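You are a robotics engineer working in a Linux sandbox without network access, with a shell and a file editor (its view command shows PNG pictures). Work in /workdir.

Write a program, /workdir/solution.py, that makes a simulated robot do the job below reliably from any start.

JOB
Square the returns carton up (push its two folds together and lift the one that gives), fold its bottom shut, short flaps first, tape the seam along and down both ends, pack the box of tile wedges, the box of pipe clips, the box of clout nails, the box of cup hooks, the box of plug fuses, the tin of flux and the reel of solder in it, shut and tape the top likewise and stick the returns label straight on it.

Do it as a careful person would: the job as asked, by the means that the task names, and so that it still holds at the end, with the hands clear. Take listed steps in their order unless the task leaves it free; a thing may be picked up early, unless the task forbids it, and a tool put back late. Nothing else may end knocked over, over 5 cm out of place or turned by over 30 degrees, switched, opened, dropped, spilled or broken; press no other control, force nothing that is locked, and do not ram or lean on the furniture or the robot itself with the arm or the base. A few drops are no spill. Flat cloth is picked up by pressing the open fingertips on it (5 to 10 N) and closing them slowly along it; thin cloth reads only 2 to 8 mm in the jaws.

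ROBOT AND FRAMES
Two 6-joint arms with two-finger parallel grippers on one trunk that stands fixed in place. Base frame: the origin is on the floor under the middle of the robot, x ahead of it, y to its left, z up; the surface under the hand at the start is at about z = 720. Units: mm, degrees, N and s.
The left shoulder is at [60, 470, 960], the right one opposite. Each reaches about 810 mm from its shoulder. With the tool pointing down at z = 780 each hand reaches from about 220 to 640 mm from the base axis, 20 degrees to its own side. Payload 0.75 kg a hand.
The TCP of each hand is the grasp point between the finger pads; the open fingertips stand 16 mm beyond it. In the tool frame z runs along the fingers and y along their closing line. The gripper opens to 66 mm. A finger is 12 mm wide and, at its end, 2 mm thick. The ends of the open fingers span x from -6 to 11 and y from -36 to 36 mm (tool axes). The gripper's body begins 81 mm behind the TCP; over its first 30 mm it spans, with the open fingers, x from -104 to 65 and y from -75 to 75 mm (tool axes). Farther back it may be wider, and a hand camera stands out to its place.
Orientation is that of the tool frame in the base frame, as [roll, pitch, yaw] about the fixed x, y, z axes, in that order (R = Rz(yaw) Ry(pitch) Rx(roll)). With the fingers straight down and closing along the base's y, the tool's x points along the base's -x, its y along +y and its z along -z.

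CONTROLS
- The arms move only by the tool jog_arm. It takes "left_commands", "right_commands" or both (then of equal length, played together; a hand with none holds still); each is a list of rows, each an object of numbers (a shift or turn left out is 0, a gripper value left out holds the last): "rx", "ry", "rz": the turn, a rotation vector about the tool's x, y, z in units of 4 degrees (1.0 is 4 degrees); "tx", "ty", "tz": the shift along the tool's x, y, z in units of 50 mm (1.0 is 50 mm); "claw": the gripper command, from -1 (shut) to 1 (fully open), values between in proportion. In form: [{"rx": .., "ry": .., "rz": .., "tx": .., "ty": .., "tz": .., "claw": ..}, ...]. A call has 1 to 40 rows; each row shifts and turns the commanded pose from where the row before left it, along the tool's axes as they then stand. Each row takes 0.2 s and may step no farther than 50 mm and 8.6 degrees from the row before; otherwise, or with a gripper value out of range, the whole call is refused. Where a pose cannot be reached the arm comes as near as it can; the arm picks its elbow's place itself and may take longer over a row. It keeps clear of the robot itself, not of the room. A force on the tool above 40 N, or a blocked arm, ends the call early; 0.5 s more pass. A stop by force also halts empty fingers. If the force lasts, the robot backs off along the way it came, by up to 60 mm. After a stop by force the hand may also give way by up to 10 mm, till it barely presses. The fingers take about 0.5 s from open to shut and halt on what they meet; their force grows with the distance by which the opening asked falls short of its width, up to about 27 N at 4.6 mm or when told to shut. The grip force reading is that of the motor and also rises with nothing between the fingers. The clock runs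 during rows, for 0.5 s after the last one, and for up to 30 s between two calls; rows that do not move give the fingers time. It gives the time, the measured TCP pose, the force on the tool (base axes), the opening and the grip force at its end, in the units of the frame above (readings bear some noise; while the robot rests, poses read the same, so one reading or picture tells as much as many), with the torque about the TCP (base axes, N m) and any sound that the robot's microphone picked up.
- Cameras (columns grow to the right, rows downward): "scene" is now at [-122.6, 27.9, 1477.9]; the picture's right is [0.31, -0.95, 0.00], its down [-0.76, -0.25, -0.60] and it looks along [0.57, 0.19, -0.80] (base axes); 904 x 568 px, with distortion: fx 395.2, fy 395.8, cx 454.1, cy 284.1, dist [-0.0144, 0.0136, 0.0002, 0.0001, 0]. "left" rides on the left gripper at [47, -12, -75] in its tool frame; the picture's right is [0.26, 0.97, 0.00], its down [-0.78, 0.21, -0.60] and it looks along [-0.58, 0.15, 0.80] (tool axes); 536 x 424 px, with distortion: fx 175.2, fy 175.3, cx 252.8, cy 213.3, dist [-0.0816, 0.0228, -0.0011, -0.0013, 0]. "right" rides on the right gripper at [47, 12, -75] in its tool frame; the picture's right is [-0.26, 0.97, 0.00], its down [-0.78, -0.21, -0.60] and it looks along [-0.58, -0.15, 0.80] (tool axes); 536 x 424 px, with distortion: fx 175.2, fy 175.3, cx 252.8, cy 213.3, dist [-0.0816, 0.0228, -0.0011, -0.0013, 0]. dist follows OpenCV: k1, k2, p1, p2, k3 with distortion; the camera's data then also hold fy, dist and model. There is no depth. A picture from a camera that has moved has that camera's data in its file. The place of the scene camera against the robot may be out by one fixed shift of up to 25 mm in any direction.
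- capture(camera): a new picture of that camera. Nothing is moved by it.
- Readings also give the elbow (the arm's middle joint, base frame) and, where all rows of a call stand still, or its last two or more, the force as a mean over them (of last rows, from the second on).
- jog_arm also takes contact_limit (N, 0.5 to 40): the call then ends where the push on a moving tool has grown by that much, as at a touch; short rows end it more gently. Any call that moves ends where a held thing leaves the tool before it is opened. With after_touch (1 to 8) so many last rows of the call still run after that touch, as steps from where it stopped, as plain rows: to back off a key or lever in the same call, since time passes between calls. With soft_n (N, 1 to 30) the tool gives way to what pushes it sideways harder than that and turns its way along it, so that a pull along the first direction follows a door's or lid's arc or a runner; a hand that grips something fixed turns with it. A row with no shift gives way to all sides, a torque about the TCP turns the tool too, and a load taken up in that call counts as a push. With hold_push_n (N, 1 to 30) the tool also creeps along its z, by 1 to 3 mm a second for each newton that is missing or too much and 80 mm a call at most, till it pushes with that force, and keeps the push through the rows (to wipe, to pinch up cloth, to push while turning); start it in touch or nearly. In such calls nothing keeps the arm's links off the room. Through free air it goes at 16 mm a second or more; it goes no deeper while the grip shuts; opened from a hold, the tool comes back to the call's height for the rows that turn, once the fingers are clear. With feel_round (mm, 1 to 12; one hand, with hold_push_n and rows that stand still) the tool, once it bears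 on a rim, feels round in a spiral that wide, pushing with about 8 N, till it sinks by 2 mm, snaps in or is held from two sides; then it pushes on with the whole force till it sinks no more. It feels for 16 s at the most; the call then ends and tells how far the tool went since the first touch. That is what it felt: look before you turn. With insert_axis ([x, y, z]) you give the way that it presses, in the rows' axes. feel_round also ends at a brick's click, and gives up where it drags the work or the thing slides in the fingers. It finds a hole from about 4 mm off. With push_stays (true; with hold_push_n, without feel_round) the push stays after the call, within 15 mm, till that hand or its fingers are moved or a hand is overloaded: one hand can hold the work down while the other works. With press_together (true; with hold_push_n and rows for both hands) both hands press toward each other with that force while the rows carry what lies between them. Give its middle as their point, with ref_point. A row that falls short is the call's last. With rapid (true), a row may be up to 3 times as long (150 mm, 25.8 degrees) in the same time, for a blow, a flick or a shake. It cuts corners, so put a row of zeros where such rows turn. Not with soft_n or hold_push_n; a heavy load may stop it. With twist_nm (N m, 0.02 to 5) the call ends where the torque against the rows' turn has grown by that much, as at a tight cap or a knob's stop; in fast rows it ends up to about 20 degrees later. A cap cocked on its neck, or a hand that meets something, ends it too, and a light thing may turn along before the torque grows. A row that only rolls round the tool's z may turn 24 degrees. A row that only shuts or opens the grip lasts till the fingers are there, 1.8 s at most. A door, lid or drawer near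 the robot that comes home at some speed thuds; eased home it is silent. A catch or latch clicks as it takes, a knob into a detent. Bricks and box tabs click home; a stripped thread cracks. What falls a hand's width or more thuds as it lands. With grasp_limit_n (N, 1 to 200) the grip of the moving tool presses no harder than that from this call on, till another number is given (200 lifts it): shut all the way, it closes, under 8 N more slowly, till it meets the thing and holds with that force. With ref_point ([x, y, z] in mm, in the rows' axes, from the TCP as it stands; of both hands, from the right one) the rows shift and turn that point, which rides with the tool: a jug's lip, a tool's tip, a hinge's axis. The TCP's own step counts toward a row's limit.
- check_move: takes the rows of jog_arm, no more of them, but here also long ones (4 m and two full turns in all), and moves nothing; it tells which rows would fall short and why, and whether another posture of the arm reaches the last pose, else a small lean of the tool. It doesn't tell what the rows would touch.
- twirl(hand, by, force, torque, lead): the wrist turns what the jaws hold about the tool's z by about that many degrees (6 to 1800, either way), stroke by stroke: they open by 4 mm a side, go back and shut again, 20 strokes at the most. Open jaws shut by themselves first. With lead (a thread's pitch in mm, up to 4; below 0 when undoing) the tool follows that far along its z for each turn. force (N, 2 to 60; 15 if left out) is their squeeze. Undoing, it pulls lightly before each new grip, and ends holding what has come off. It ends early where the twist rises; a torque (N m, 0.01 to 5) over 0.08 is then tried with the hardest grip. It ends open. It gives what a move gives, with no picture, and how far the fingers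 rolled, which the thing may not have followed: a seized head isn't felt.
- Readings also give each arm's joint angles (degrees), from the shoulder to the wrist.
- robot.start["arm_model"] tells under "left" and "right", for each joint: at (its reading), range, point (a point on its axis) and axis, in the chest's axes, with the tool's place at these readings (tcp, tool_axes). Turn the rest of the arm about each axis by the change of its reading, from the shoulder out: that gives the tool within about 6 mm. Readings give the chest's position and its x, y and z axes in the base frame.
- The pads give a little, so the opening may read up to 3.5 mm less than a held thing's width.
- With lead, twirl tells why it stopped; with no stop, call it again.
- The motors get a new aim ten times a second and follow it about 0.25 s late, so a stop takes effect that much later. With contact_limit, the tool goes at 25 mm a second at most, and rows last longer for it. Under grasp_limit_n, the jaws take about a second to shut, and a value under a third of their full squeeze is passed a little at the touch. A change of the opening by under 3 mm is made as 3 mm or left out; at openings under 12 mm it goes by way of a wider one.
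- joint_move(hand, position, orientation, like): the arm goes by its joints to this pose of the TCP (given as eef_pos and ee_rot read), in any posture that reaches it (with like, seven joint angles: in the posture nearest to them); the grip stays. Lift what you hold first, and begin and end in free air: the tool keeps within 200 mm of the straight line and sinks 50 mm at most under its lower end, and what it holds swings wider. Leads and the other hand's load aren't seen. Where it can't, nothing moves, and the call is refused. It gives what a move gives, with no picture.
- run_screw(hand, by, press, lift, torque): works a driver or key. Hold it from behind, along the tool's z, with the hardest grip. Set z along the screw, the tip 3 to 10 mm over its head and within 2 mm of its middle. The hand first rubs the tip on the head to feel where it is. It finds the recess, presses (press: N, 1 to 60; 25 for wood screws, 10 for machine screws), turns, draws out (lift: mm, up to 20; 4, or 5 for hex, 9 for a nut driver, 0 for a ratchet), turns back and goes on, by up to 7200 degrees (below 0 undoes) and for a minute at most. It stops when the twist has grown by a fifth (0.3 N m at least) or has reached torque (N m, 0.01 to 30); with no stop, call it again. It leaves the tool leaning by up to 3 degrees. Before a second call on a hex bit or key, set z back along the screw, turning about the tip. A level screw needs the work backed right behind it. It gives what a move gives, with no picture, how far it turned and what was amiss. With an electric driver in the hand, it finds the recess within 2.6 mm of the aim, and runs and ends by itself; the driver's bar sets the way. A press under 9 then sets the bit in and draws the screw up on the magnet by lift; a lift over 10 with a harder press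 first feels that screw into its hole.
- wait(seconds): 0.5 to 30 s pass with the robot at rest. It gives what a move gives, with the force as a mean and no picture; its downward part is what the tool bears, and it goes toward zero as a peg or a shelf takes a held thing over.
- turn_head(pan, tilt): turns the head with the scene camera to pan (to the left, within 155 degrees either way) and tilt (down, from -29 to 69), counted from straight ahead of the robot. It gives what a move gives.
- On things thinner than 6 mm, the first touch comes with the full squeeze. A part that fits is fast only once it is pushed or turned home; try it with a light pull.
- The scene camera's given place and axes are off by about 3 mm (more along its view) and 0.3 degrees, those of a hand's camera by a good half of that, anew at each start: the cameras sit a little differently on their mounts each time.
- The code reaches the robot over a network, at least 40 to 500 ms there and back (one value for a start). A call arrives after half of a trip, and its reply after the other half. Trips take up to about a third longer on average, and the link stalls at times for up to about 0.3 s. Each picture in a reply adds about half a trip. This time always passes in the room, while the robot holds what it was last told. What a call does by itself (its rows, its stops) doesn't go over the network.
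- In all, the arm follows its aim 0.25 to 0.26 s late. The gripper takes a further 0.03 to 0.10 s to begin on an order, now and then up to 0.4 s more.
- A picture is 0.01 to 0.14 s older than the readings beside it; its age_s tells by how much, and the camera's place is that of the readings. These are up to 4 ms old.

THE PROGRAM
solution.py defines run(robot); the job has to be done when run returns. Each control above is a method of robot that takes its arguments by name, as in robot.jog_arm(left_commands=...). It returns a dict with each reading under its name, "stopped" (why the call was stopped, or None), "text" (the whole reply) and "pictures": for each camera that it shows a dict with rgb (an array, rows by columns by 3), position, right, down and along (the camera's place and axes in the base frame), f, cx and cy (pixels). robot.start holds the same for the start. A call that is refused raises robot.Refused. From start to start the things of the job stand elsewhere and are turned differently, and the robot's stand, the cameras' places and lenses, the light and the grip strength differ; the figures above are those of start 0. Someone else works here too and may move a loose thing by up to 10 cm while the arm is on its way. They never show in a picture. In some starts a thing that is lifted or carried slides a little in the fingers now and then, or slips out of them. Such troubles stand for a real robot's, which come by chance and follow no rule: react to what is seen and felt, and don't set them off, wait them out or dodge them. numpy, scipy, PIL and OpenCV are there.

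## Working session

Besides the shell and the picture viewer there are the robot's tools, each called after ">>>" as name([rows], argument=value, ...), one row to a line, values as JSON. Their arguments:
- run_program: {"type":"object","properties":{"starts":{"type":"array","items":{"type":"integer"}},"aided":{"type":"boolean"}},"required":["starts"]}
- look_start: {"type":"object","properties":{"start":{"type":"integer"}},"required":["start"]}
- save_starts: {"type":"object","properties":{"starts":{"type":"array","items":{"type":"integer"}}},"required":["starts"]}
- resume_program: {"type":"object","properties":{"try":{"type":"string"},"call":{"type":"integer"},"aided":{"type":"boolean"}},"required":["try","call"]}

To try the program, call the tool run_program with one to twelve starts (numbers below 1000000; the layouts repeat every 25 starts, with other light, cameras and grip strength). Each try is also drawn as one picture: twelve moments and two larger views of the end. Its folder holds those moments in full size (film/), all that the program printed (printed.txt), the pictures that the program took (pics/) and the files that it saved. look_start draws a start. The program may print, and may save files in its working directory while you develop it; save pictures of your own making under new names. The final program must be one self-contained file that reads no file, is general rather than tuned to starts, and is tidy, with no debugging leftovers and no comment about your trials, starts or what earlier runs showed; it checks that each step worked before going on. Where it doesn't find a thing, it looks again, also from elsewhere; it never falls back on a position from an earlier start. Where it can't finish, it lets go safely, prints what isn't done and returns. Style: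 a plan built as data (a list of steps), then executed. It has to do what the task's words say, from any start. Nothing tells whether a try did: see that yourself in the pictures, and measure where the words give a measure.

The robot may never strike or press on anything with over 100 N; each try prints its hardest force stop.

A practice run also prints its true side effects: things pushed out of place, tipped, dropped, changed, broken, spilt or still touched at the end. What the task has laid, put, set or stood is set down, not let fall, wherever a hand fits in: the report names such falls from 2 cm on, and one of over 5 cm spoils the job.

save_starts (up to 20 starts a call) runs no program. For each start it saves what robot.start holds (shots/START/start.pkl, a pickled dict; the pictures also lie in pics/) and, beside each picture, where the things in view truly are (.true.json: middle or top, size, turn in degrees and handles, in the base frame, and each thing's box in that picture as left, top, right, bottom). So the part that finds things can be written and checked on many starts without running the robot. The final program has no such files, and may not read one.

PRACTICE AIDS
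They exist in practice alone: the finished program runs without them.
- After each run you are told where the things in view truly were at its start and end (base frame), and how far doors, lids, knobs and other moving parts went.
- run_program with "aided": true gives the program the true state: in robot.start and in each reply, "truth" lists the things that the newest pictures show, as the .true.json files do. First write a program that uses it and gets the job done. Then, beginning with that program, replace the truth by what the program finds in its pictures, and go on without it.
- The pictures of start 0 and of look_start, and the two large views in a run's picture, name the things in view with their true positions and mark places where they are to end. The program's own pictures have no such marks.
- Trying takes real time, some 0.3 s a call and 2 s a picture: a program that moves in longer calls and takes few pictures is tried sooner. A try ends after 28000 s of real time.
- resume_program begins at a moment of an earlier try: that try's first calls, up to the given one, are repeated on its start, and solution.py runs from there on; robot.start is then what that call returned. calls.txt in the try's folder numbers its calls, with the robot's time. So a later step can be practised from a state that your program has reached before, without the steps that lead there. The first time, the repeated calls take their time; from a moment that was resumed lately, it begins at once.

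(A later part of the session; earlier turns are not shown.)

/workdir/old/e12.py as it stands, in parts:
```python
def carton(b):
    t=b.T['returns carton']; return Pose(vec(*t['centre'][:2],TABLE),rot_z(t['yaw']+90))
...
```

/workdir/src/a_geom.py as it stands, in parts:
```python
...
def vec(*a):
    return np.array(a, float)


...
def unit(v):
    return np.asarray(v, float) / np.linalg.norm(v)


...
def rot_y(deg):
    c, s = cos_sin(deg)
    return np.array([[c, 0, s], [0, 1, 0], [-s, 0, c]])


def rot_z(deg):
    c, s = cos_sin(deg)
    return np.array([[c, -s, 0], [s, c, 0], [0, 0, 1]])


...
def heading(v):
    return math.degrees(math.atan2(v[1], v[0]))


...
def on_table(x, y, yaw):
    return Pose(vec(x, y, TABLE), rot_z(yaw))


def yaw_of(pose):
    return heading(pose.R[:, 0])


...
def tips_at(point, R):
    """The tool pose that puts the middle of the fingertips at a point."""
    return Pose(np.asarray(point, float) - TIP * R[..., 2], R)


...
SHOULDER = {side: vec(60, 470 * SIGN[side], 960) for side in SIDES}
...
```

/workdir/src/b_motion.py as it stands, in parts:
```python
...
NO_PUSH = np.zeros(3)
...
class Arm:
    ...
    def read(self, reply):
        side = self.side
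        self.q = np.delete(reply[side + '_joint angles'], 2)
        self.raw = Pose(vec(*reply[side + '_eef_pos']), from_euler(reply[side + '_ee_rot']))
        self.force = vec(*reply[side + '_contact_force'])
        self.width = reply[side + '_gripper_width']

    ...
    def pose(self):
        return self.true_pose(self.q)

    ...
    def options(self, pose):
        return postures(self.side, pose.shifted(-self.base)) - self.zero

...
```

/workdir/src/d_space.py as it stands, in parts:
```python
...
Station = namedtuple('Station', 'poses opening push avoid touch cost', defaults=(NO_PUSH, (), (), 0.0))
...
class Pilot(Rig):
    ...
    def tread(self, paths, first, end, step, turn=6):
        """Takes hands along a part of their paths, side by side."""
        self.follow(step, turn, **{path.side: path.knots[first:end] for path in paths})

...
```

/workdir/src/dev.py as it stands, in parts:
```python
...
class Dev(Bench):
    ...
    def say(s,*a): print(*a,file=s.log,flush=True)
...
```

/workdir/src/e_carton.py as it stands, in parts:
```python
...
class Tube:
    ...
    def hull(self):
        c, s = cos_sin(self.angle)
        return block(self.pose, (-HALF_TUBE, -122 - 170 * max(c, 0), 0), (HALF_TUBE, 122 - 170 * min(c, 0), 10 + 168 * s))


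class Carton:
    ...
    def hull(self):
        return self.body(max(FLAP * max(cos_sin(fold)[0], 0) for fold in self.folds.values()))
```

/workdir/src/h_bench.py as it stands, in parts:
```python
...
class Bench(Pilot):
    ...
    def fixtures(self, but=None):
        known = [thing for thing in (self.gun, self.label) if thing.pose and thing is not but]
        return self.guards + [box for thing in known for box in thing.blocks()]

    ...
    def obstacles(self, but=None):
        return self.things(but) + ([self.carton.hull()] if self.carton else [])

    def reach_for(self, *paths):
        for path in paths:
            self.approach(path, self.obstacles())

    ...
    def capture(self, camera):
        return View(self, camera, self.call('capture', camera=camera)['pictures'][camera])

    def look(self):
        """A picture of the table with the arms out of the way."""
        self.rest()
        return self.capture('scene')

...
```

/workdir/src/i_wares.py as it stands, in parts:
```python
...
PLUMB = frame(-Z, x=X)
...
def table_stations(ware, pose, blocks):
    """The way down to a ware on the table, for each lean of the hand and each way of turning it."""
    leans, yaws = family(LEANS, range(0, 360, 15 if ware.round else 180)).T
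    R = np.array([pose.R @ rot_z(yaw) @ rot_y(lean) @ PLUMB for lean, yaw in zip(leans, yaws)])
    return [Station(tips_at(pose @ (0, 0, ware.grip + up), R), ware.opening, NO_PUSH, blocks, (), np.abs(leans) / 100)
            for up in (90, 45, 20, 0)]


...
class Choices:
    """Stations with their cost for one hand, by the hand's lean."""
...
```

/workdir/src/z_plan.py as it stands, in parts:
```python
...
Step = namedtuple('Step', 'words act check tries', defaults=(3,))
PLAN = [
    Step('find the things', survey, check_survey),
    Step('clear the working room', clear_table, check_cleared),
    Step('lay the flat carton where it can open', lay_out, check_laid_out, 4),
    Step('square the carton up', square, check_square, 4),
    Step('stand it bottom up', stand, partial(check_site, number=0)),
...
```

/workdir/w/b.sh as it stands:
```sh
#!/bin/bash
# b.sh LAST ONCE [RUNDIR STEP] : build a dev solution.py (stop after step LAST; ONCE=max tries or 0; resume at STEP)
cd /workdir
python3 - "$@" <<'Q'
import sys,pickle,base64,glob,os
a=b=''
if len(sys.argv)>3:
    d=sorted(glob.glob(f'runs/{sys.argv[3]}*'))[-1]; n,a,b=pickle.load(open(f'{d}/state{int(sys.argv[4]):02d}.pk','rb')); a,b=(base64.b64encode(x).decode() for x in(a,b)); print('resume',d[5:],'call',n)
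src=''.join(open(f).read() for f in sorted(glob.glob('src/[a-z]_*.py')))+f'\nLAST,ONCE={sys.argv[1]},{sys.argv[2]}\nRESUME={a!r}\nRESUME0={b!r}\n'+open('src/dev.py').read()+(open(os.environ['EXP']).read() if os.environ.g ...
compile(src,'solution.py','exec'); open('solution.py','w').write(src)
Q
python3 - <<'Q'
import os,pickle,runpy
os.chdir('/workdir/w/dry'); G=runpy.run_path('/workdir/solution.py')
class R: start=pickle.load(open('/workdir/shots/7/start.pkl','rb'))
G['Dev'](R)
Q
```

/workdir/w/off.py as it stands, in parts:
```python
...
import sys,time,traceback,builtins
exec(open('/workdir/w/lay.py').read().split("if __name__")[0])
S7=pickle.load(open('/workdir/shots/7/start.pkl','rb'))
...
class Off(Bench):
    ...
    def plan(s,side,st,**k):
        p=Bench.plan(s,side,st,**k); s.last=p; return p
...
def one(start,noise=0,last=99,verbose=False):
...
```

```bash
cd /workdir; export OMP_NUM_THREADS=1 OPENBLAS_NUM_THREADS=1; sed -i 's/\.split("if __name__")\[0\])$/.rsplit("if __name__",1)[0])/' w/dr.py; grep -n rsplit w/dr.py; time python3 w/dr.py 3 12 4 19 24 14 16 0
```

```text
3:exec(open('/workdir/w/off.py').read().rsplit("if __name__",1)[0])
3 T0l1.3 T1l1.9 T1l1.7 T1l1.7 T1l1.7 T1l1.7 T1l1.7 T1l1.7 T1l1.7 T1l1.7 T1l1.7 T1l1.7 T1l1.7 T1l1.7 T1l1.7 T1l1.7 FAIL[1 clear the working room: a ware cannot be moved out of the way] | 254s 32pics cpu18
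12 T1l1.6 T3l2.0 !6:2.9 p0l2.9 p1l3.3 p2l2.2 p3l2.2 D4 p4l3.1 p5l2.1 p6l2.6 !17:2.9  | 766s 60pics cpu20
4 T0l1.4 T2l2.0 T4l4.9 FAIL[1 clear the working room: a ware cannot be moved out of the way] | 57s 6pics cpu6
24 T0l3.4 T2l2.3 FAIL[1 clear the working room: a ware cannot be moved out of the way] | 41s 4pics cpu5
14 T2l1.3 K(15,0,-1) p0l3.1 FAIL[9 pack the box of pipe clips: no hand can bring the box of pipe clips into the carton] | 352s 23pics cpu11
16 T0l1.8 D4 FAIL[6 tape the bottom: the right hand cannot reach [ 560. -447.  770.]] | 266s 17pics cpu8
19 T3l1.6 T3l2.0 T3l2.0 T3l2.0 T3l2.0 T3l2.0 T3l2.0 T3l2.0 T3l2.0 T3l2.0 T3l2.0 T3l2.0 T3l2.0 T3l2.0 T3l2.0 T3l2.0 FAIL[1 clear the working room: a ware cannot be moved out of the way] | 240s 32pics cpu32
0 T4l3.1 K(30,0,-11) p0l3.1 p1l3.4 p2l2.3 p3l2.7 p4l2.9 p5l1.9 p6l2.5 !17:2.7 FAIL[18 stick the label on: the right hand finds no room at [ 598. -213.  807.]] | 709s 51pics cpu19
(1176, 1050, 3)
real	1m13.762s
user	1m56.043s
sys	0m4.658s
```

View /workdir/w/m.jpg

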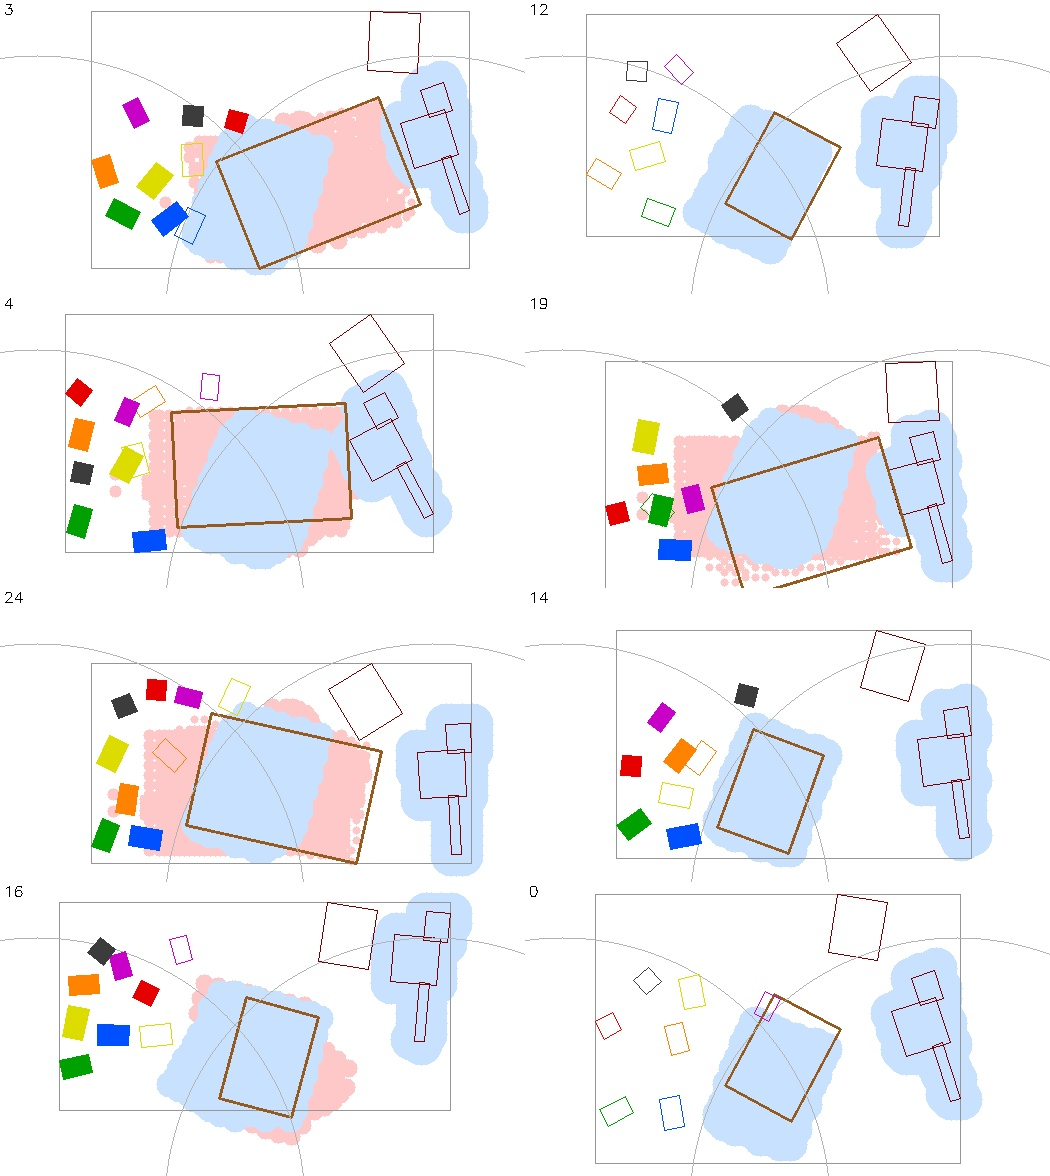

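```bash
cd /workdir; cat src/a_geom.py | sed -n 95,208p; cat > w/t20.py <<'Q'
import sys; A=sys.argv[1:]; sys.argv=['x']
exec(open('/workdir/w/off.py').read().rsplit("if __name__",1)[0])
for s in (4,24,14):
    b=one(s,0,0); w=b.wares[1]; print(s,w.pose.p.round(),yaw_of(w.pose))
    for name,blocks in (('none',[]),('fix+hull',b.fixtures()+[b.carton.hull()]),('all',b.obstacles(w))):
        c=Choices(b,'left',table_stations(w,w.pose,blocks)); print(name,c.rates.T.round(1))
    st=table_stations(w,w.pose,[])
    for k in (0,3):
        q=b.left.options(st[k].poses); print(k,np.round(q[:,4:6]).astype(int).tolist())
Q
export OMP_NUM_THREADS=1 OPENBLAS_NUM_THREADS=1; python3 w/t20.py
```

```text
    return np.column_stack([x, np.cross(z, x), z])


class Pose(namedtuple('Pose', 'p R')):
    """A place and its axes, or a stack of them. pose @ pose chains them, pose @ points maps points."""

    def __matmul__(self, other):
        if isinstance(other, Pose):
            return Pose(self.p + (self.R @ other.p[..., None])[..., 0], self.R @ other.R)
        return self.p + (self.R @ np.asarray(other, float)[..., None])[..., 0]

    def inverse(self):
        return Pose(-self.R.T @ self.p, self.R.T)

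    def local(self, points):
        return (np.asarray(points, float) - self.p) @ self.R

    def shifted(self, d):
        return Pose(self.p + d, self.R)

    def ahead(self, mm):
        return Pose(self.p + mm * self.R[..., 2], self.R)

    def toward(self, other, f):
        return Pose(self.p + f * (other.p - self.p), self.R @ from_rotvec(f * to_rotvec(self.R.T @ other.R)))

    def angle_to(self, other):
        return norm(to_rotvec(self.R.T @ other.R))


def stack(poses):
    return Pose(np.array([pose.p for pose in poses]), np.array([pose.R for pose in poses]))


def turned(R):
    return Pose(np.zeros(R.shape[:-1]), R)


def slid(x, y, yaw):
    return Pose(vec(x, y, 0), rot_z(yaw))


def on_table(x, y, yaw):
    return Pose(vec(x, y, TABLE), rot_z(yaw))


def yaw_of(pose):
    return heading(pose.R[:, 0])


def family(*ranges):
    """Every way of taking one value from each range, as rows."""
    return np.array(list(itertools.product(*ranges)), float)


WORLD = turned(np.eye(3))
DOWN = frame(-Z, y=Y)
TIP = 16.0


def tips_at(point, R):
    """The tool pose that puts the middle of the fingertips at a point."""
    return Pose(np.asarray(point, float) - TIP * R[..., 2], R)


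# ---------------------------------------------------------------- kinematics

SIDES = ('left', 'right')
SIGN = {'left': 1, 'right': -1}
SHOULDER = {side: vec(60, 470 * SIGN[side], 960) for side in SIDES}
UPPER, UPPER_BEND, FORE, HAND = math.hypot(300, 60), math.degrees(math.atan2(60, 300)), 300.0, 199.7
LIMITS = np.array([[-175, 175], [-104, 70], [2, 178], [-175, 175], [-105, 126], [-175, 175]], float)
Links = namedtuple('Links', 'tool elbow wrist axes')


def links(side, q):
    s = -SIGN[side]
    waist = rot_z(s * q[0])
    elbow = SHOULDER[side] + waist @ rot_y(q[1] + UPPER_BEND)[:, 2] * UPPER
    fore = waist @ rot_y(q[1] + q[2])
    wrist = elbow + fore[:, 2] * FORE
    rolled = fore @ rot_z(s * q[3])
    R = rolled @ rot_y(q[4]) @ rot_z(s * q[5])
    axes = np.array([s * Z, waist[:, 1], waist[:, 1], s * fore[:, 2], rolled[:, 1], s * R[:, 2]])
    return Links(Pose(wrist + R[:, 2] * HAND, R), elbow, wrist, axes)


def jacobian(side, q):
    """Shift (mm) and turn (rad) of the tool per radian of each joint."""
    k = links(side, q)
    origins = np.array([SHOULDER[side], SHOULDER[side], k.elbow, k.wrist, k.wrist, k.wrist])
    return np.vstack([np.cross(k.axes, k.tool.p - origins).T, k.axes.T])


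def postures(side, pose):
    """Joint angles for a pose, or a stack, with the elbow up: one set for each way of bending the wrist; NaN if none."""
    s = -SIGN[side]
    x, y, z = (pose.p - pose.R[..., 2] * HAND - SHOULDER[side]).T
    d = np.sqrt(x * x + y * y + z * z)
    d = np.where((d > 60) & (d < UPPER + FORE - 0.5), d, np.nan)
    yaw, lean = np.arctan2(y, x), np.arctan2(np.hypot(x, y), z)
    shoulder = lean - np.arccos((UPPER ** 2 + d * d - FORE ** 2) / (2 * UPPER * d)) - math.radians(UPPER_BEND)
    pitch = lean + np.arccos((FORE ** 2 + d * d - UPPER ** 2) / (2 * FORE * d))
    cy, sy, cp, sp = np.cos(yaw), np.sin(yaw), np.cos(pitch), np.sin(pitch)
    fore = np.array([[cy * cp, -sy, cy * sp], [sy * cp, cy, sy * sp], [-sp, 0 * sp, cp]]).T
    W = fore @ pose.R
    bend = np.arccos(np.clip(W[..., 2, 2], -1, 1))
    return np.degrees([np.array([s * yaw, shoulder, pitch - shoulder, s * np.arctan2(f * W[..., 1, 2], f * W[..., 0, 2]),
                                 f * bend, s * np.arctan2(f * W[..., 2, 1], -f * W[..., 2, 0])]).T for f in (1, -1)])


def margin(q):
    """Degrees to the nearest joint limit."""
    return np.nan_to_num(np.minimum(q - LIMITS[:, 0], LIMITS[:, 1] - q).min(-1), nan=-1)
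4  | 0s 0pics cpu0
4 [242. 204. 720.] -85.0
none [[inf inf inf inf inf inf inf inf inf inf inf inf]
 [inf inf inf inf inf inf inf inf inf inf inf inf]]
fix+hull [[inf inf inf inf inf inf inf inf inf inf inf inf]
 [inf inf inf inf inf inf inf inf inf inf inf inf]]
all [[inf inf inf inf inf inf inf inf inf inf inf inf]
 [inf inf inf inf inf inf inf inf inf inf inf inf]]
0 [[[56, 9, 125, 0, 46, 151], [56, 9, 125, 0, 46, -29]], [[56, 9, 125, 180, -46, -29], [56, 9, 125, 180, -46, 151]]]
3 [[[56, 24, 127, 0, 29, 151], [56, 24, 127, 0, 29, -29]], [[56, 24, 127, 180, -29, -29], [56, 24, 127, 180, -29, 151]]]
24  | 0s 0pics cpu0
24 [235. 214. 720.] -99.0
none [[inf inf inf inf inf inf inf inf inf inf inf inf]
 [inf inf inf inf inf inf inf inf inf inf inf inf]]
fix+hull [[inf inf inf inf inf inf inf inf inf inf inf inf]
 [inf inf inf inf inf inf inf inf inf inf inf inf]]
all [[inf inf inf inf inf inf inf inf inf inf inf inf]
 [inf inf inf inf inf inf inf inf inf inf inf inf]]
0 [[[56, 7, 128, 0, 45, 137], [56, 7, 128, 0, 45, -43]], [[56, 7, 128, 180, -45, -43], [56, 7, 128, 180, -45, 137]]]
3 [[[56, 22, 130, 0, 28, 137], [56, 22, 130, 0, 28, -43]], [[56, 22, 130, 180, -28, -43], [56, 22, 130, 180, -28, 137]]]
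14  | 0s 0pics cpu0
14 [238. 181. 720.] 101.0
none [[inf inf inf inf inf inf inf inf inf inf inf inf]
 [inf inf inf inf inf inf inf inf inf inf inf inf]]
fix+hull [[inf inf inf inf inf inf inf inf inf inf inf inf]
 [inf inf inf inf inf inf inf inf inf inf inf inf]]
all [[inf inf inf inf inf inf inf inf inf inf inf inf]
 [inf inf inf inf inf inf inf inf inf inf inf inf]]
0 [[[58, 11, 121, 0, 48, -21], [58, 11, 121, 0, 48, 159]], [[58, 11, 121, 180, -48, 159], [58, 11, 121, 180, -48, -21]]]
3 [[[58, 25, 123, 0, 32, -21], [58, 25, 123, 0, 32, 159]], [[58, 25, 123, 180, -32, 159], [58, 25, 123, 180, -32, -21]]]
```

```bash
cd /workdir; ls runs | tail -8; cat w/lg.sh; cat src/dev.py; cat src/b_motion.py
```

```text
081_start8
081_start9
082_start8
083_start1
083_start2
083_start5
083_start6
083_start8
#!/bin/bash
# lg.sh RUN[:START] [STEP]
IFS=: read a b <<< "$1"
R=$(ls -d /workdir/runs/$(printf %03d $a)_start${b:-*} | tail -1)
sed -E 's/ (bbf|btf|fbf|ftf|lbf|ltf|rbf|rtf)=-?[01]\b//g; s/ w0//g; s/ r[01] / /g; s/ t0//; s/  +/ /g; s/; the commanded pose.*//' $R/log.txt | awk -v s="$2" '/^== /{on=($2==s)} s==""||on' | grep -v "${V:-travel\|feel_t\|back_out\|grip [LR]\|^ \[[0-9]*[slr]\]$}" | cut -c1-${W:-170}

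# ======== DEV ONLY
import pickle,base64,time,traceback,io,sys
I_=lambda v:','.join('%d'%round(x) for x in v)
P_=lambda P:I_([*P.p[:2],yaw_of(P)])
def getcal(s): return [s.left.zero,s.left.base,s.left.mount,s.right.zero,s.right.base,s.right.mount,s.head_shift,s.head_mount]
class PK(pickle.Pickler):
    def persistent_id(s,o):
        if isinstance(o,type) and globals().get(o.__name__) is o and o.__module__==Pose.__module__: return o.__name__
        if isinstance(o,Thing): return 'thing:'+o.name
        if isinstance(o,Load):
            for n in('NO_LOAD','GUN_LOAD','LABEL_LOAD'):
                if o is globals()[n]: return n
class UPK(pickle.Unpickler):
    def persistent_load(s,n): return type('F',(),{'__new__':lambda *a:None}) if n=='Fit' else s.things[n[6:]] if n.startswith('thing:') else globals()[n]
class Dev(Bench):
    def __init__(s,robot):
        s.n=0; s.snd=[]; s.log=open('log.txt','w'); s.T={}; s.last=robot.start; s.tag=''; s.first=0
        if not RESUME: Bench.__init__(s,robot); return
        class R: start=None
        u=UPK(io.BytesIO(base64.b64decode(RESUME))); last=pickle.load(io.BytesIO(base64.b64decode(RESUME0))); R.start=last; Bench.__init__(s,R); s.robot=robot
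        u.things={t.name:t for t in(s.gun,s.label,*s.wares)}; st=u.load()
        for h in SIDES: s.arms[h].__dict__.update(st['arms'][h].__dict__)
        for n,d in st['things'].items(): u.things[n].__dict__.update(d)
        s.__dict__.update(st['own']); s.last=last
    def keep(s,i):
        s.first=i; skip=('robot','log','arms','left','right','wares','gun','label','last','lastfit')
        st=dict(arms=s.arms,things={t.name:{k:v for k,v in t.__dict__.items() if k in('pose','slot','last')} for t in(s.gun,s.label,*s.wares)},own={k:v for k,v in s.__dict__.items() if k not in skip})
        f=io.BytesIO(); PK(f).dump(st); pickle.dump((s.n,f.getvalue(),pickle.dumps(s.plain())),open(f'state{i:02d}.pk','wb'))
    def plain(s): return {k:v for k,v in s.last.items() if k not in('pictures','truth','arm_model')}
    def say(s,*a): print(*a,file=s.log,flush=True)
    def call(s,control,**k):
        s.n+=1
        try: r=Bench.call(s,control,**k)
        except s.robot.Refused as e: s.say('   REFUSED',control,str(e)[:200]); raise
        if 'left_eef_pos' in r: s.last=r
        s.snd+=['SHORT '+v[:6]+v[-32:] for k_,v in r.items() if 'out of reach' in k_]
        if r.get('heard'): s.snd.append('heard:'+r['heard'][:60])
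        if control=='capture':
            for t in r.get('truth') or []: s.T[t['name']]=dict(t,seen=s.n)
            c=k['camera']; pickle.dump(dict(cal=getcal(s),pic=r['pictures'][c],truth=r.get('truth'),read=s.plain(),whites=dict(s.whites)),open(f'c{s.n:03d}_{c}.pkl','wb'))
            o=[]
            for n,t in s.T.items():
                if t['seen']!=s.n or c!='scene': continue
                if n=='returns carton': o.append(f"C {I_(t['centre'])} y{t['yaw']:.0f} t{t['tilt']}")
                elif 'now' in t: o.append(''.join(w[0] for w in n.split()[2:])+f"={t['now']:.0f}")
            s.say(f'   [{s.n}{c[0]}]',*sorted(o))
        return r
    def show(s,hs):
        snd,s.snd=s.snd,[]; f=sys._getframe(2)
        while f.f_code.co_name in('play','follow','tread','move','approach','reach_for','retreat','grip'): f=f.f_back
        s.say(s.n,s.tag or f.f_code.co_name,*[f"{h[0].upper()} {I_(a.pose.p)} e {I_(a.pose.p-a.goal.p)} r{a.pose.angle_to(a.goal):.0f}{' Q'+I_(a.q-a.aim) if np.abs(a.q-a.aim).max()>8 else ''} F {I_(a.force)} w{a.width:.0f}" for h in hs for a in [s.arms[h]]],*snd); s.tag=''
    def play(s,rows,tries=3):
        try: Bench.play(s,rows,tries)
        except Trouble as e: s.say('   TROUBLE',str(e)[:150]); s.show(list(rows)); raise
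        s.show(list(rows))
    def grip(s,**k): Bench.grip(s,**k); s.tag='grip'; s.show(list(k))
    def true(s,th):
        t=s.T.get('red tape gun' if th is s.gun else th.name)
        if not t or not th.pose: return ''
        P=on_table(*t['handles'][0][:2],t['yaw']) if th is s.gun else on_table(*t['centre'][:2],t['yaw']+90*(th is s.label))
        return 'err '+I_([*(th.pose.p-P.p)[:2],wrap(yaw_of(th.pose)-yaw_of(P),1 if getattr(th,'round',0) else 180)])
    def sight(s,*a,**k): s.lastfit=Bench.sight(s,*a,**k); return s.lastfit
    def check_from_hand(s,th,side):
        was=th.pose
        try: Bench.check_from_hand(s,th,side)
        finally: s.say('   hand sees',th.name,'q%.2f'%s.lastfit.quality,P_(was),'->',P_(s.lastfit.pose),s.true(th))
    def find(s,th,views):
        ok=Bench.find(s,th,views); s.say('   find',th.name,len(views),ok and P_(th.pose)+' q%.2f'%s.lastfit.quality,s.true(th)); return ok
    def sight_carton(s,*a,**k): f=Bench.sight_carton(s,*a,**k); s.say('   carton',P_(s.carton.pose),'->',P_(f.pose),I_(f.shape),'q%.2f'%f.quality); return f
def _wrap(name,tell):
    f=globals()[name]
    def g(*a,**k): r=f(*a,**k); tell(r,*a); return r
    globals()[name]=g
B=[]
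_wrap('tape_cover',lambda r,*a:B[0].say('   cover %.2f'%r))
_wrap('stuck_label',lambda r,*a:B[0].say('   label',I_([*B[0].carton.pose.local(r.pose.p)[:2],wrap(yaw_of(r.pose)-yaw_of(B[0].carton.pose),180)]),'q%.2f'%r.quality))
_wrap('calibrate',lambda r,*a:B[0].say('   calibrated',r))
def run(robot):
    b=Dev(robot); B[:]=[b]; globals()['print']=lambda *a,**k:(__import__('builtins').print(*a,**k),k or b.say('!!',*a))
    try:
        for i,step in list(enumerate(PLAN))[b.first:LAST+1]:
            b.keep(i); b.say(f"== {i} {step.words} n={b.n} t={b.last.get('t',0):.0f} cpu={time.process_time():.0f}")
            if ONCE: step=step._replace(tries=ONCE)
            if not carry_out(b,step): print('FAILED at',i); give_up(b); return
        b.keep(i+1); b.say(f"== end n={b.n} t={b.last.get('t',0):.0f} cpu={time.process_time():.0f}"); print('done')
    except Exception: b.say(traceback.format_exc()[-900:]); print('CRASH',traceback.format_exc()[-200:])
_wrap('feel_table',lambda r,b,p:b.say('   felt',p.side,np.round(b.arms[p.side].base,1)))
def resync(b):
    for a in b.arms.values(): a.read(b.robot.start); a.restart(); a.opening=a.width if a.width>3 else 0
    b.rest()

# ---------------------------------------------------------------- moving the arms

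STIFFNESS = vec(75, 265, 227, 80, 150, 12)
# How far each joint rests from its aim: by its load, by friction and by friction under load; and the doubt in that.
LAG = np.array([[0, 0.08, 0.04, 0.3, 0.15, 0], [0.12, 0.2, 0.1, 0.25, 0.2, 0.2], [0, 0.07, 0.09, 0, 0, 0]]).T
LAG_DOUBT = np.array([[0.01, 0.08, 0.06, 0.6, 0.5, 0.01], [0.08] * 6, [0.01, 0.03, 0.03, 0.01, 0.01, 0.01]]).T
OPEN, SHUT = 66.0, 0.0
NO_PUSH = np.zeros(3)
Way = namedtuple('Way', 'pose opening push', defaults=(None, NO_PUSH))
Knot = namedtuple('Knot', 'q opening push', defaults=(None, NO_PUSH))
Load = namedtuple('Load', 'balls weight centre point up')
NO_LOAD = Load(np.zeros((0, 4)), 0.0, np.zeros(3), TIP * Z, None)


def gravity_torques(side, q):
    k = links(side, q)
    fore = unit(k.wrist - k.elbow)
    masses = [(0.8, (SHOULDER[side] + k.elbow) / 2, 2), (0.45, k.elbow + 120 * fore, 3),
              (0.35, k.wrist - 40 * fore, 4), (0.8, k.wrist + 85 * k.tool.R[:, 2], 6)]
    origins = [SHOULDER[side], SHOULDER[side], k.elbow, k.wrist, k.wrist, k.wrist]
    out = np.zeros(6)
    for mass, at, joints in masses:
        for i in range(joints):
            arm, axis = at - origins[i], k.axes[i]
            out[i] += 9.81e-3 * mass * (arm[0] * axis[1] - arm[1] * axis[0])
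    return out


def lag_terms(side, q, drag):
    weight = gravity_torques(side, q)
    return np.column_stack([weight, -drag, -drag * np.abs(weight)])


def across(orders):
    """Joint aims of the arms (row, arm, joint), changed so that a wrist passes its straight posture in one pure step.

    Returns all but the first, each with the number of the row that it stems from."""
    orders[..., 4] = np.copysign(np.maximum(np.abs(orders[..., 4]), 2), orders[..., 4])
    out, stems = [], []
    for i, (a, b) in enumerate(zip(orders, orders[1:])):
        passing = a[:, 4] * b[:, 4] < 0
        for end in (a, b) if passing.any() else ():
            out.append((a + b) / 2)
            out[-1][passing, 4] = np.copysign(2, end[passing, 4])
        out.append(b)
        stems += [i] * (len(out) - len(stems))
    return list(zip(out, stems))


class Arm:
    """One arm: turns true tool poses into commands and readings into true poses."""

    def __init__(self, side):
        self.side = side
        self.zero, self.base, self.mount = np.zeros(6), np.zeros(3), np.zeros(6)
        self.sent = self.order = self.aim = self.q = None
        self.lag, self.rests, self.exact = LAG.copy(), [], False
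        self.load, self.borne, self.held, self.trail = NO_LOAD, 0.0, None, []
        self.drag, self.push, self.opening = np.zeros(6), np.zeros(3), OPEN

    def read(self, reply):
        side = self.side
        self.q = np.delete(reply[side + '_joint angles'], 2)
        self.raw = Pose(vec(*reply[side + '_eef_pos']), from_euler(reply[side + '_ee_rot']))
        self.force = vec(*reply[side + '_contact_force'])
        self.width = reply[side + '_gripper_width']

    def restart(self):
        """Takes the measured pose for the commanded one, as the robot does after a stop."""
        self.sent, self.order, self.aim, self.exact = self.raw, self.q, self.q, False
        self.drag, self.push = np.zeros(6), np.zeros(3)

    def fall_short(self, before, after, text):
        """Works out what stays commanded when a row between two joint aims ends as a reply's text tells."""
        short = re.search(r'short by ([\d.]+)', text)
        length = norm(links(self.side, before).tool.p - links(self.side, after).tool.p) + 1e-6
        self.order = after + min(float(short.group(1)) / length if short else 0, 1) * (before - after)
        if short and abs(self.q[4]) < 5:
            self.order += (self.q[3] - self.order[3]) * vec(0, 0, 0, 1, 0, -1)
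        self.sent, self.exact = links(self.side, self.order).tool, False

    def true_pose(self, q):
        return links(self.side, q + self.zero).tool.shifted(self.base)

    @property
    def pose(self):
        return self.true_pose(self.q)

    @property
    def goal(self):
        return self.true_pose(self.aim)

    def options(self, pose):
        return postures(self.side, pose.shifted(-self.base)) - self.zero

    def solve(self, pose, near):
        q = min(self.options(pose), key=lambda a: np.abs(a - near).sum())
        if margin(q) < 1:
            raise OutOfReach(f'the {self.side} hand cannot reach {pose.p.round()}')
        return q

    def learn(self):
        """Refits the joints' lag to where the arm has come to rest in free air."""
        if self.borne or abs(self.q[4]) < 12 or self.q[2] < 35 or np.abs(self.q - self.order).max() > 4:
            return
        self.rests.append((lag_terms(self.side, self.q, self.drag), self.q - self.order))
        terms, errors = map(np.array, zip(*self.rests))
        for i in range(6):
            prior = (0.3 / LAG_DOUBT[i]) ** 2
            self.lag[i] = np.linalg.solve(terms[:, i].T @ terms[:, i] + np.diag(prior),
                                          terms[:, i].T @ errors[:, i] + prior * LAG[i])

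    def head_for(self, knot):
        """The joint aims that make the soft joints stand at a knot while the tool bears its load and pushes."""
        self.drag = np.clip(self.drag + (knot.q - self.aim) / 0.4, -1, 1)
        self.aim, self.push = knot.q, knot.push
        self.borne += np.clip(self.load.weight - self.borne, -1.5, 1.5)
        R, lift = links(self.side, self.aim).tool.R, self.borne * Z
        torque = np.cross(R @ self.load.point, self.push) + np.cross(R @ self.load.centre, lift)
        give = np.degrees(jacobian(self.side, self.aim).T @ np.append(self.push + lift, torque) / 1000 / STIFFNESS)
        order = self.aim + give - (self.lag * lag_terms(self.side, self.aim, self.drag)).sum(1)
        order[2] = max(order[2], UPPER_BEND + 6)
        return np.clip(order, LIMITS[:, 0] + 0.5, LIMITS[:, 1] - 0.5)

    def row(self, order, opening):
        """The row for jog_arm that leads on to the given joint aims."""
        delta = self.sent.inverse() @ links(self.side, order).tool
        turn = to_rotvec(delta.R)
        part = min(1, 49.5 / (norm(delta.p) + 1e-9), 8.55 / (norm(turn) + 1e-9))
        shift, turn = part * delta.p, part * turn
        self.sent, self.order = self.sent @ Pose(shift, from_rotvec(turn)), order
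        row = dict(zip(('tx', 'ty', 'tz', 'rx', 'ry', 'rz'), [*(shift / 50).tolist(), *(turn / 4).tolist()]))
        if opening is not None:
            row['claw'], self.opening = claw(opening), opening
        return row


def slack(knots):
    """Knots that leave the jaws as they are and do not push."""
    return [Knot(knot.q) for knot in knots]


def moved(side, knots, shift):
    """Knots with the tool shifted a little."""
    def move(q):
        slopes = jacobian(side, q) * np.repeat((1, 200), 3)[:, None]
        return q + np.degrees(np.linalg.solve(slopes.T @ slopes + 100 * np.eye(6), shift @ slopes[:3]))

    return [knot._replace(q=move(knot.q)) for knot in knots]


def claw(opening):
    return float(2 * opening / OPEN - 1)


class Rig:
    """The robot with both arms."""

    def __init__(self, robot):
        self.robot = robot
        self.arms = {side: Arm(side) for side in SIDES}
        self.left, self.right = self.arms['left'], self.arms['right']
        self.head_shift, self.head_mount, self.whites, self.heard = np.zeros(3), np.zeros(6), {}, ''
        for arm in self.arms.values():
            arm.read(robot.start)
            arm.restart()

    def call(self, control, **arguments):
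        reply = getattr(self.robot, control)(**arguments)
        if 'left_eef_pos' in reply:
            for arm in self.arms.values():
                arm.read(reply)
        self.heard += reply.get('heard') or ''
        return reply

    def move(self, step=30, turn=6, **ways):
        """Takes one or both hands straight to a pose or Way each."""
        ways = {side: way if isinstance(way, Way) else Way(way) for side, way in ways.items()}
        count = max(max(norm(way.pose.p - self.arms[side].goal.p) / 25, way.pose.angle_to(self.arms[side].goal) / 8, 1)
                    for side, way in ways.items())
        knots = {}
        for side, way in ways.items():
            arm = self.arms[side]
            knots[side] = [Knot(arm.aim)]
            for f in np.linspace(0, 1, math.ceil(count) + 1)[1:]:
                q = arm.solve(arm.goal.toward(way.pose, f), knots[side][-1].q)
                knots[side].append(Knot(q, way.opening, arm.push + f * (way.push - arm.push)))
        self.follow(step, turn, **{side: run[1:] for side, run in knots.items()})

    def follow(self, step=30, turn=6, **knots):
        """Takes one or both arms through Knots, side by side, at most step mm and turn degrees in a row."""
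        rows = {side: [] for side in knots}
        last = {side: Knot(self.arms[side].aim, None, self.arms[side].push) for side in knots}
        for pair in zip(*knots.values()):
            target = dict(zip(knots, pair))
            count = max(self.rows_needed(side, last[side], knot, step, turn) for side, knot in target.items())
            for side, (q, opening, push) in target.items():
                rows[side] += [Knot(last[side].q + f * (q - last[side].q), opening,
                                    last[side].push + f * (push - last[side].push)) for f in np.arange(1, count + 1) / count]
            last = target
        self.play(rows)

    @staticmethod
    def rows_needed(side, a, b, step, turn):
        poses = [links(side, q).tool for q in np.linspace(a.q, b.q, 5)]
        pace = max(max(norm(u.p - v.p) / step, u.angle_to(v) / turn) for u, v in zip(poses, poses[1:]))
        return math.ceil(max(4 * pace, np.abs(b.q - a.q).max() / 8, norm(b.push - a.push) / 5, 1) - 0.05)

    def play(self, knots, tries=3):
        """Sends one row for each knot. An arm that sticks at its straight wrist is bent through it from where it is."""
        arms = [self.arms[side] for side in knots]
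        for arm in arms:
            arm.trail += [knot.q for knot in knots[arm.side]]
        orders = [[arm.order] + [arm.head_for(knot) for knot in knots[arm.side]] for arm in arms]
        rows = across(np.array(orders).swapaxes(0, 1))
        while rows:
            passed = [[arm.order for arm in arms]] + [order for order, _ in rows[:40]]
            reply = self.call('jog_arm', **{arm.side + '_commands': [arm.row(order[i], knots[arm.side][stem].opening)
                                                                    for order, stem in rows[:40]] for i, arm in enumerate(arms)})
            short = {key.split()[0]: text for key, text in reply.items() if 'out of reach' in key}
            if reply['stopped']:
                for arm in arms:
                    arm.restart()
                raise Trouble(reply['stopped'])
            if not short:
                rows = rows[40:]
                continue
            number, tries = min(int(re.search(r'\d+', text).group()) for text in short.values()), tries - 1
            for arm, before, after in zip(arms, passed[number - 1], passed[number]):
                arm.fall_short(before, after, short.get(arm.side, ''))
            if not tries or any(abs(self.arms[side].q[4]) > 5 for side in short):
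                for arm in arms:
                    arm.aim, arm.push = arm.q, NO_PUSH
                raise Trouble('an arm fell short at ' + ' and '.join(short.values()))
            through = np.array([arm.order for arm in arms])
            through[:, 4] = passed[number][:, 4]
            rows = [(through, rows[number - 1][1])] + rows[number - 1:]

    def pin(self, side):
        """Tells the robot an arm's present aim outright, so that it is known exactly again."""
        arm = self.arms[side]
        pose = links(side, arm.order).tool
        self.call('joint_move', hand=side, position=pose.p.tolist(), orientation=to_euler(pose.R),
                  like=np.insert(arm.order, 2, 0).tolist())
        arm.sent, arm.exact = pose, True

    def grip(self, **openings):
        """Sets the jaws' openings while the hands stay as they are."""
        self.call('jog_arm', **{side + '_commands': [{'claw': claw(opening)}] for side, opening in openings.items()})
        for side, opening in openings.items():
            self.arms[side].opening = opening
```

```bash
cd /workdir; grep -l " drag " runs/08*/log.txt; grep -h -B3 -A6 " drag " runs/081_start5/log.txt | cut -c1-200 | head -50; ls x
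```

```text
runs/081_start5/log.txt
   carton 356,-19,159 -> 357,-18,159  q0.76
265 travel L 614,49,811 e 3,2,-3 r0 F -5,4,2 w66
266 grip L 615,48,812 e 3,1,-2 r0 F -3,3,1 w0
267 drag L 519,139,813 e -1,0,-1 r0 F 2,-3,-3 w0
268 travel L 314,472,1048 e 0,-2,-5 r1 F 3,0,0 w0
   [269s] C 385,63,772 y-22 t90 btf=-0
   carton 357,-18,159 -> 356,-18,159  q0.76
270 travel L 521,132,842 e -1,0,1 r1 F -6,4,0 w0
271 grip L 521,132,842 e 0,0,1 r0 F 0,0,0 w66
   [272l]
a.py
```

```bash
cd /workdir; cat > x/a.py <<'Q'
def exp(b):
    w=b.wares[0]; side='left'
    def where():
        b.look(); t=b.T[w.name]; return vec(*t['centre'][:2],t['yaw'])
    was=where(); b.say('at',was,w.pose.p,yaw_of(w.pose))
    for name,roll,lean,opening,force,hook in (('r0',0,45,0,5,0),('r0 open',0,45,24,5,0),('r90',90,45,0,5,0),('r0 hard',0,45,0,10,0),('hook',0,45,40,0,1),('r0 l30',0,30,0,5,0)):
        w.pose=on_table(*was); d=unit((SHOULDER[side]-w.pose.p)*(1,1,0)); shift=22*d
        R=np.array([rot_z(heading(d)+yaw)@rot_y(lean)@PLUMB@rot_z(roll+r) for yaw in (0,-15,15) for r in (0,180)])
        spot=w.pose@(0,0,w.size[2]); press=force*(0.4*d-Z)
        way=[(50*Z,NO_PUSH),(12*Z,NO_PUSH),(3*Z,-force*Z),(3*Z+shift,press),(15*Z+shift,NO_PUSH),(50*Z+shift,NO_PUSH)]
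        if hook:
            far=np.abs(d@w.pose.R*w.size/2).sum(); spot=spot-(far+30)*d
            way=[(50*Z,NO_PUSH),(12*Z,NO_PUSH),(-10*Z,NO_PUSH),(-10*Z+shift*1.6,NO_PUSH),(15*Z+shift*1.2,NO_PUSH),(50*Z+shift,NO_PUSH)]
        try: path=b.plan(side,[Station(tips_at(spot+dd,R),opening,push,b.obstacles(w)) for dd,push in way])
        except OutOfReach as e: b.say(name,e); continue
        b.reach_for(path)
        for k in range(1,6):
            b.tread([path],k,k+1,7)
            if k in(2,3): b.capture('scene')
        now=where(); b.say('>>',name,'moved',(now-was).round(),'along',((now-was)[:2]@d[:2]).round()); was=now
PLAN[1]=Step('exp',exp,lambda b:0)
Q
EXP=x/a.py w/b.sh 1 1 083_start5 1
```

```text
resume 083_start5 call 58
```

>>> resume_program(try="083_start5", call=58, aided=true)

```text
start 5: the program ran to its end; ended at 302 s after 66 calls; force stops 0; side effects: none; picture: runs/084_start5/film.png
truly, at the start (base frame, mm): returns carton middle [400.0, -37.0, 722.0], turned -97.0 degrees; box of tile wedges middle [615.0, 43.0, 738.0], turned -129.0 degrees; returns carton inside top [356.0, -32.0, 808.0], turned -97.0 degrees; box of pipe clips middle [320.0, 167.0, 737.0], turned -139.0 degrees; box of clout nails middle [586.0, 309.0, 736.0], turned 122.0 degrees; box of cup hooks middle [317.0, 308.0, 734.0], turned -72.0 degrees; box of plug fuses middle [472.0, 145.0, 731.0], turned 38.0 degrees; tin of flux middle [469.0, 293.0, 737.0], turned 11.0 degrees; reel of solder middle [569.0, 188.0, 734.0], turned 49.0 degrees; returns label middle [695.0, -368.0, 795.0], turned -98.0 degrees; returns carton back bottom flap middle [286.0, -194.0, 732.0], turned to 0.0 degrees (shut 90.0, open 0.0); returns carton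 back wall middle [379.0, -206.0, 732.0], turned to 178.0 degrees (shut 90.0, open 0.0); returns carton front bottom flap middle [307.0, -26.0, 722.0], turned to 0.0 degrees (shut 90.0, open 0.0); returns carton left bottom flap middle [315.0, 9.0, 729.0], turned to 0.0 degrees (shut 90.0, open 0.0); returns carton left wall middle [404.0, -3.0, 729.0], turned to 2.0 degrees (shut 90.0, open 0.0); returns carton back top flap middle [472.0, -218.0, 732.0], turned to 0.0 degrees (shut 90.0, open 0.0)
truly, at the end (base frame, mm): returns carton middle [368.0, -36.0, 722.0], turned -83.0 degrees; box of tile wedges middle [510.0, 129.0, 738.0], turned -129.0 degrees; returns carton inside top [324.0, -42.0, 808.0], turned -83.0 degrees; box of pipe clips middle [320.0, 167.0, 737.0], turned -139.0 degrees; box of clout nails middle [586.0, 309.0, 736.0], turned 122.0 degrees; box of cup hooks middle [317.0, 308.0, 734.0], turned -72.0 degrees; box of plug fuses middle [466.0, 149.0, 731.0], turned 48.0 degrees; tin of flux middle [469.0, 293.0, 737.0], turned 11.0 degrees; reel of solder middle [569.0, 188.0, 734.0], turned 49.0 degrees; returns label middle [695.0, -368.0, 795.0], turned -98.0 degrees; red tape gun middle [465.0, -489.0, 749.0], turned 8.0 degrees; returns carton right bottom flap middle [303.0, -251.0, 725.0], turned to -0.0 degrees (shut 90.0, open 0.0); returns carton back bottom flap middle [295.0, -216.0, 732.0], turned to 0.0 degrees (shut 90.0, open 0.0); returns carton back wall middle [388.0, -205.0, 732.0], turned to 178.0 degrees (shut 90.0, open 0.0)
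truly, parts that move: returns carton back bottom flap turns from 90 (shut) to 0 (open) degrees: 0 at the start, 0 to 0 on the way, 0 at the end; returns carton back wall turns from 90 (shut) to 0 (open) degrees: 178 at the start, 178 to 178 on the way, 178 at the end; returns carton front bottom flap turns from 90 (shut) to 0 (open) degrees: 0 at the start, 0 to 0 on the way, 0 at the end; returns carton left bottom flap turns from 90 (shut) to 0 (open) degrees: 0 at the start, 0 to 0 on the way, 0 at the end; returns carton left wall turns from 90 (shut) to 0 (open) degrees: 2 at the start, 2 to 2 on the way, 2 at the end; returns carton back top flap turns from 90 (shut) to 0 (open) degrees: 0 at the start, 0 to 0 on the way, 0 at the end; returns carton left top flap turns from 90 (shut) to 0 (open) degrees: 0 at the start, 0 to 0 on the way, 0 at the end; returns carton front top flap turns from 90 (shut) to 0 (open) degrees: 0 at the start, 0 to 0 on the way, 0 at the end
done
```

```bash
cd /workdir; V='travel\|grip' w/lg.sh 84 | cut -c1-120 | grep -v "^ \["
```

```text
== 1 exp n=58 t=138 cpu=1
at [ 615. 43. -129.] [616.85970427 44.84127185 720. ] 50.83070563095877
62 exp L 606,48,782 e 0,-2,2 F -5,3,1
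63 exp L 608,49,773 e 2,-1,3 F -4,4,8
65 exp L 589,62,773 e 1,-1,3 F 6,-5,3
67 exp L 588,64,779 e -1,1,-4 F 4,-3,-3
68 exp L 589,64,815 e 0,1,-3 F 6,-3,-4
>> moved [-16. 13. 0.] along 21.0
73 exp L 592,61,783 e 2,-2,4 F -1,0,2 w24
74 exp L 593,63,774 e 3,0,3 F -4,2,9 w24
76 exp L 574,78,774 e 2,2,4 F 5,-3,4 w24
78 exp L 572,80,778 e -1,4,-4 F 3,-2,-2 w24
79 exp L 574,78,816 e 1,2,-2 F 4,-3,-3 w24
>> open moved [-8. 7. 1.] along 11.0
84 exp L 585,72,780 e 1,0,0 F -3,2,2
85 exp L 584,73,767 e 0,1,-3 F -3,3,7
87 exp L 565,87,768 e -1,1,-2 F 5,-3,1
89 exp L 564,87,776 e -2,1,-6 F 2,-2,-2
90 exp L 565,87,815 e -2,1,-3 F 2,-1,-3
>> r90 moved [-19. 15. 0.] along 24.0
94 exp L 567,88,781 e 2,1,1 F -2,1,2
95 exp L 567,88,773 e 2,1,3 F -6,3,17
97 exp L 549,100,774 e 2,0,3 F 6,-4,7
99 exp L 547,103,781 e -1,3,-2 F 3,-2,-3
100 exp L 547,101,816 e -1,1,-1 F 3,-2,-3
>> hard moved [-19. 15. 1.] along 24.0
105 exp L 589,66,780 e 2,0,0 F -4,2,3 w40
106 exp L 589,67,757 e 1,1,0 F -4,3,3 w40
108 exp L 561,87,759 e 1,0,2 F 4,-3,-1 w40
110 exp L 567,84,781 e 0,2,-1 F 0,0,-3 w40
111 exp L 572,82,815 e 1,2,-2 F 2,1,-3 w40
>> hook moved [-26. 21. -2.] along 33.0
116 exp L 521,119,782 e 0,0,0 F -2,1,2
117 exp L 521,118,774 e 0,-1,1 F -2,2,8
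119 exp L 505,132,774 e 2,0,1 F 5,-4,3
121 exp L 502,133,783 e -1,1,-2 F 2,-2,-3
122 exp L 501,136,817 e -2,3,-2 F 1,-1,-2
>> l30 moved [-17. 15. 0.] along 23.0
== end n=124 t=302 cpu=2
!! done
```

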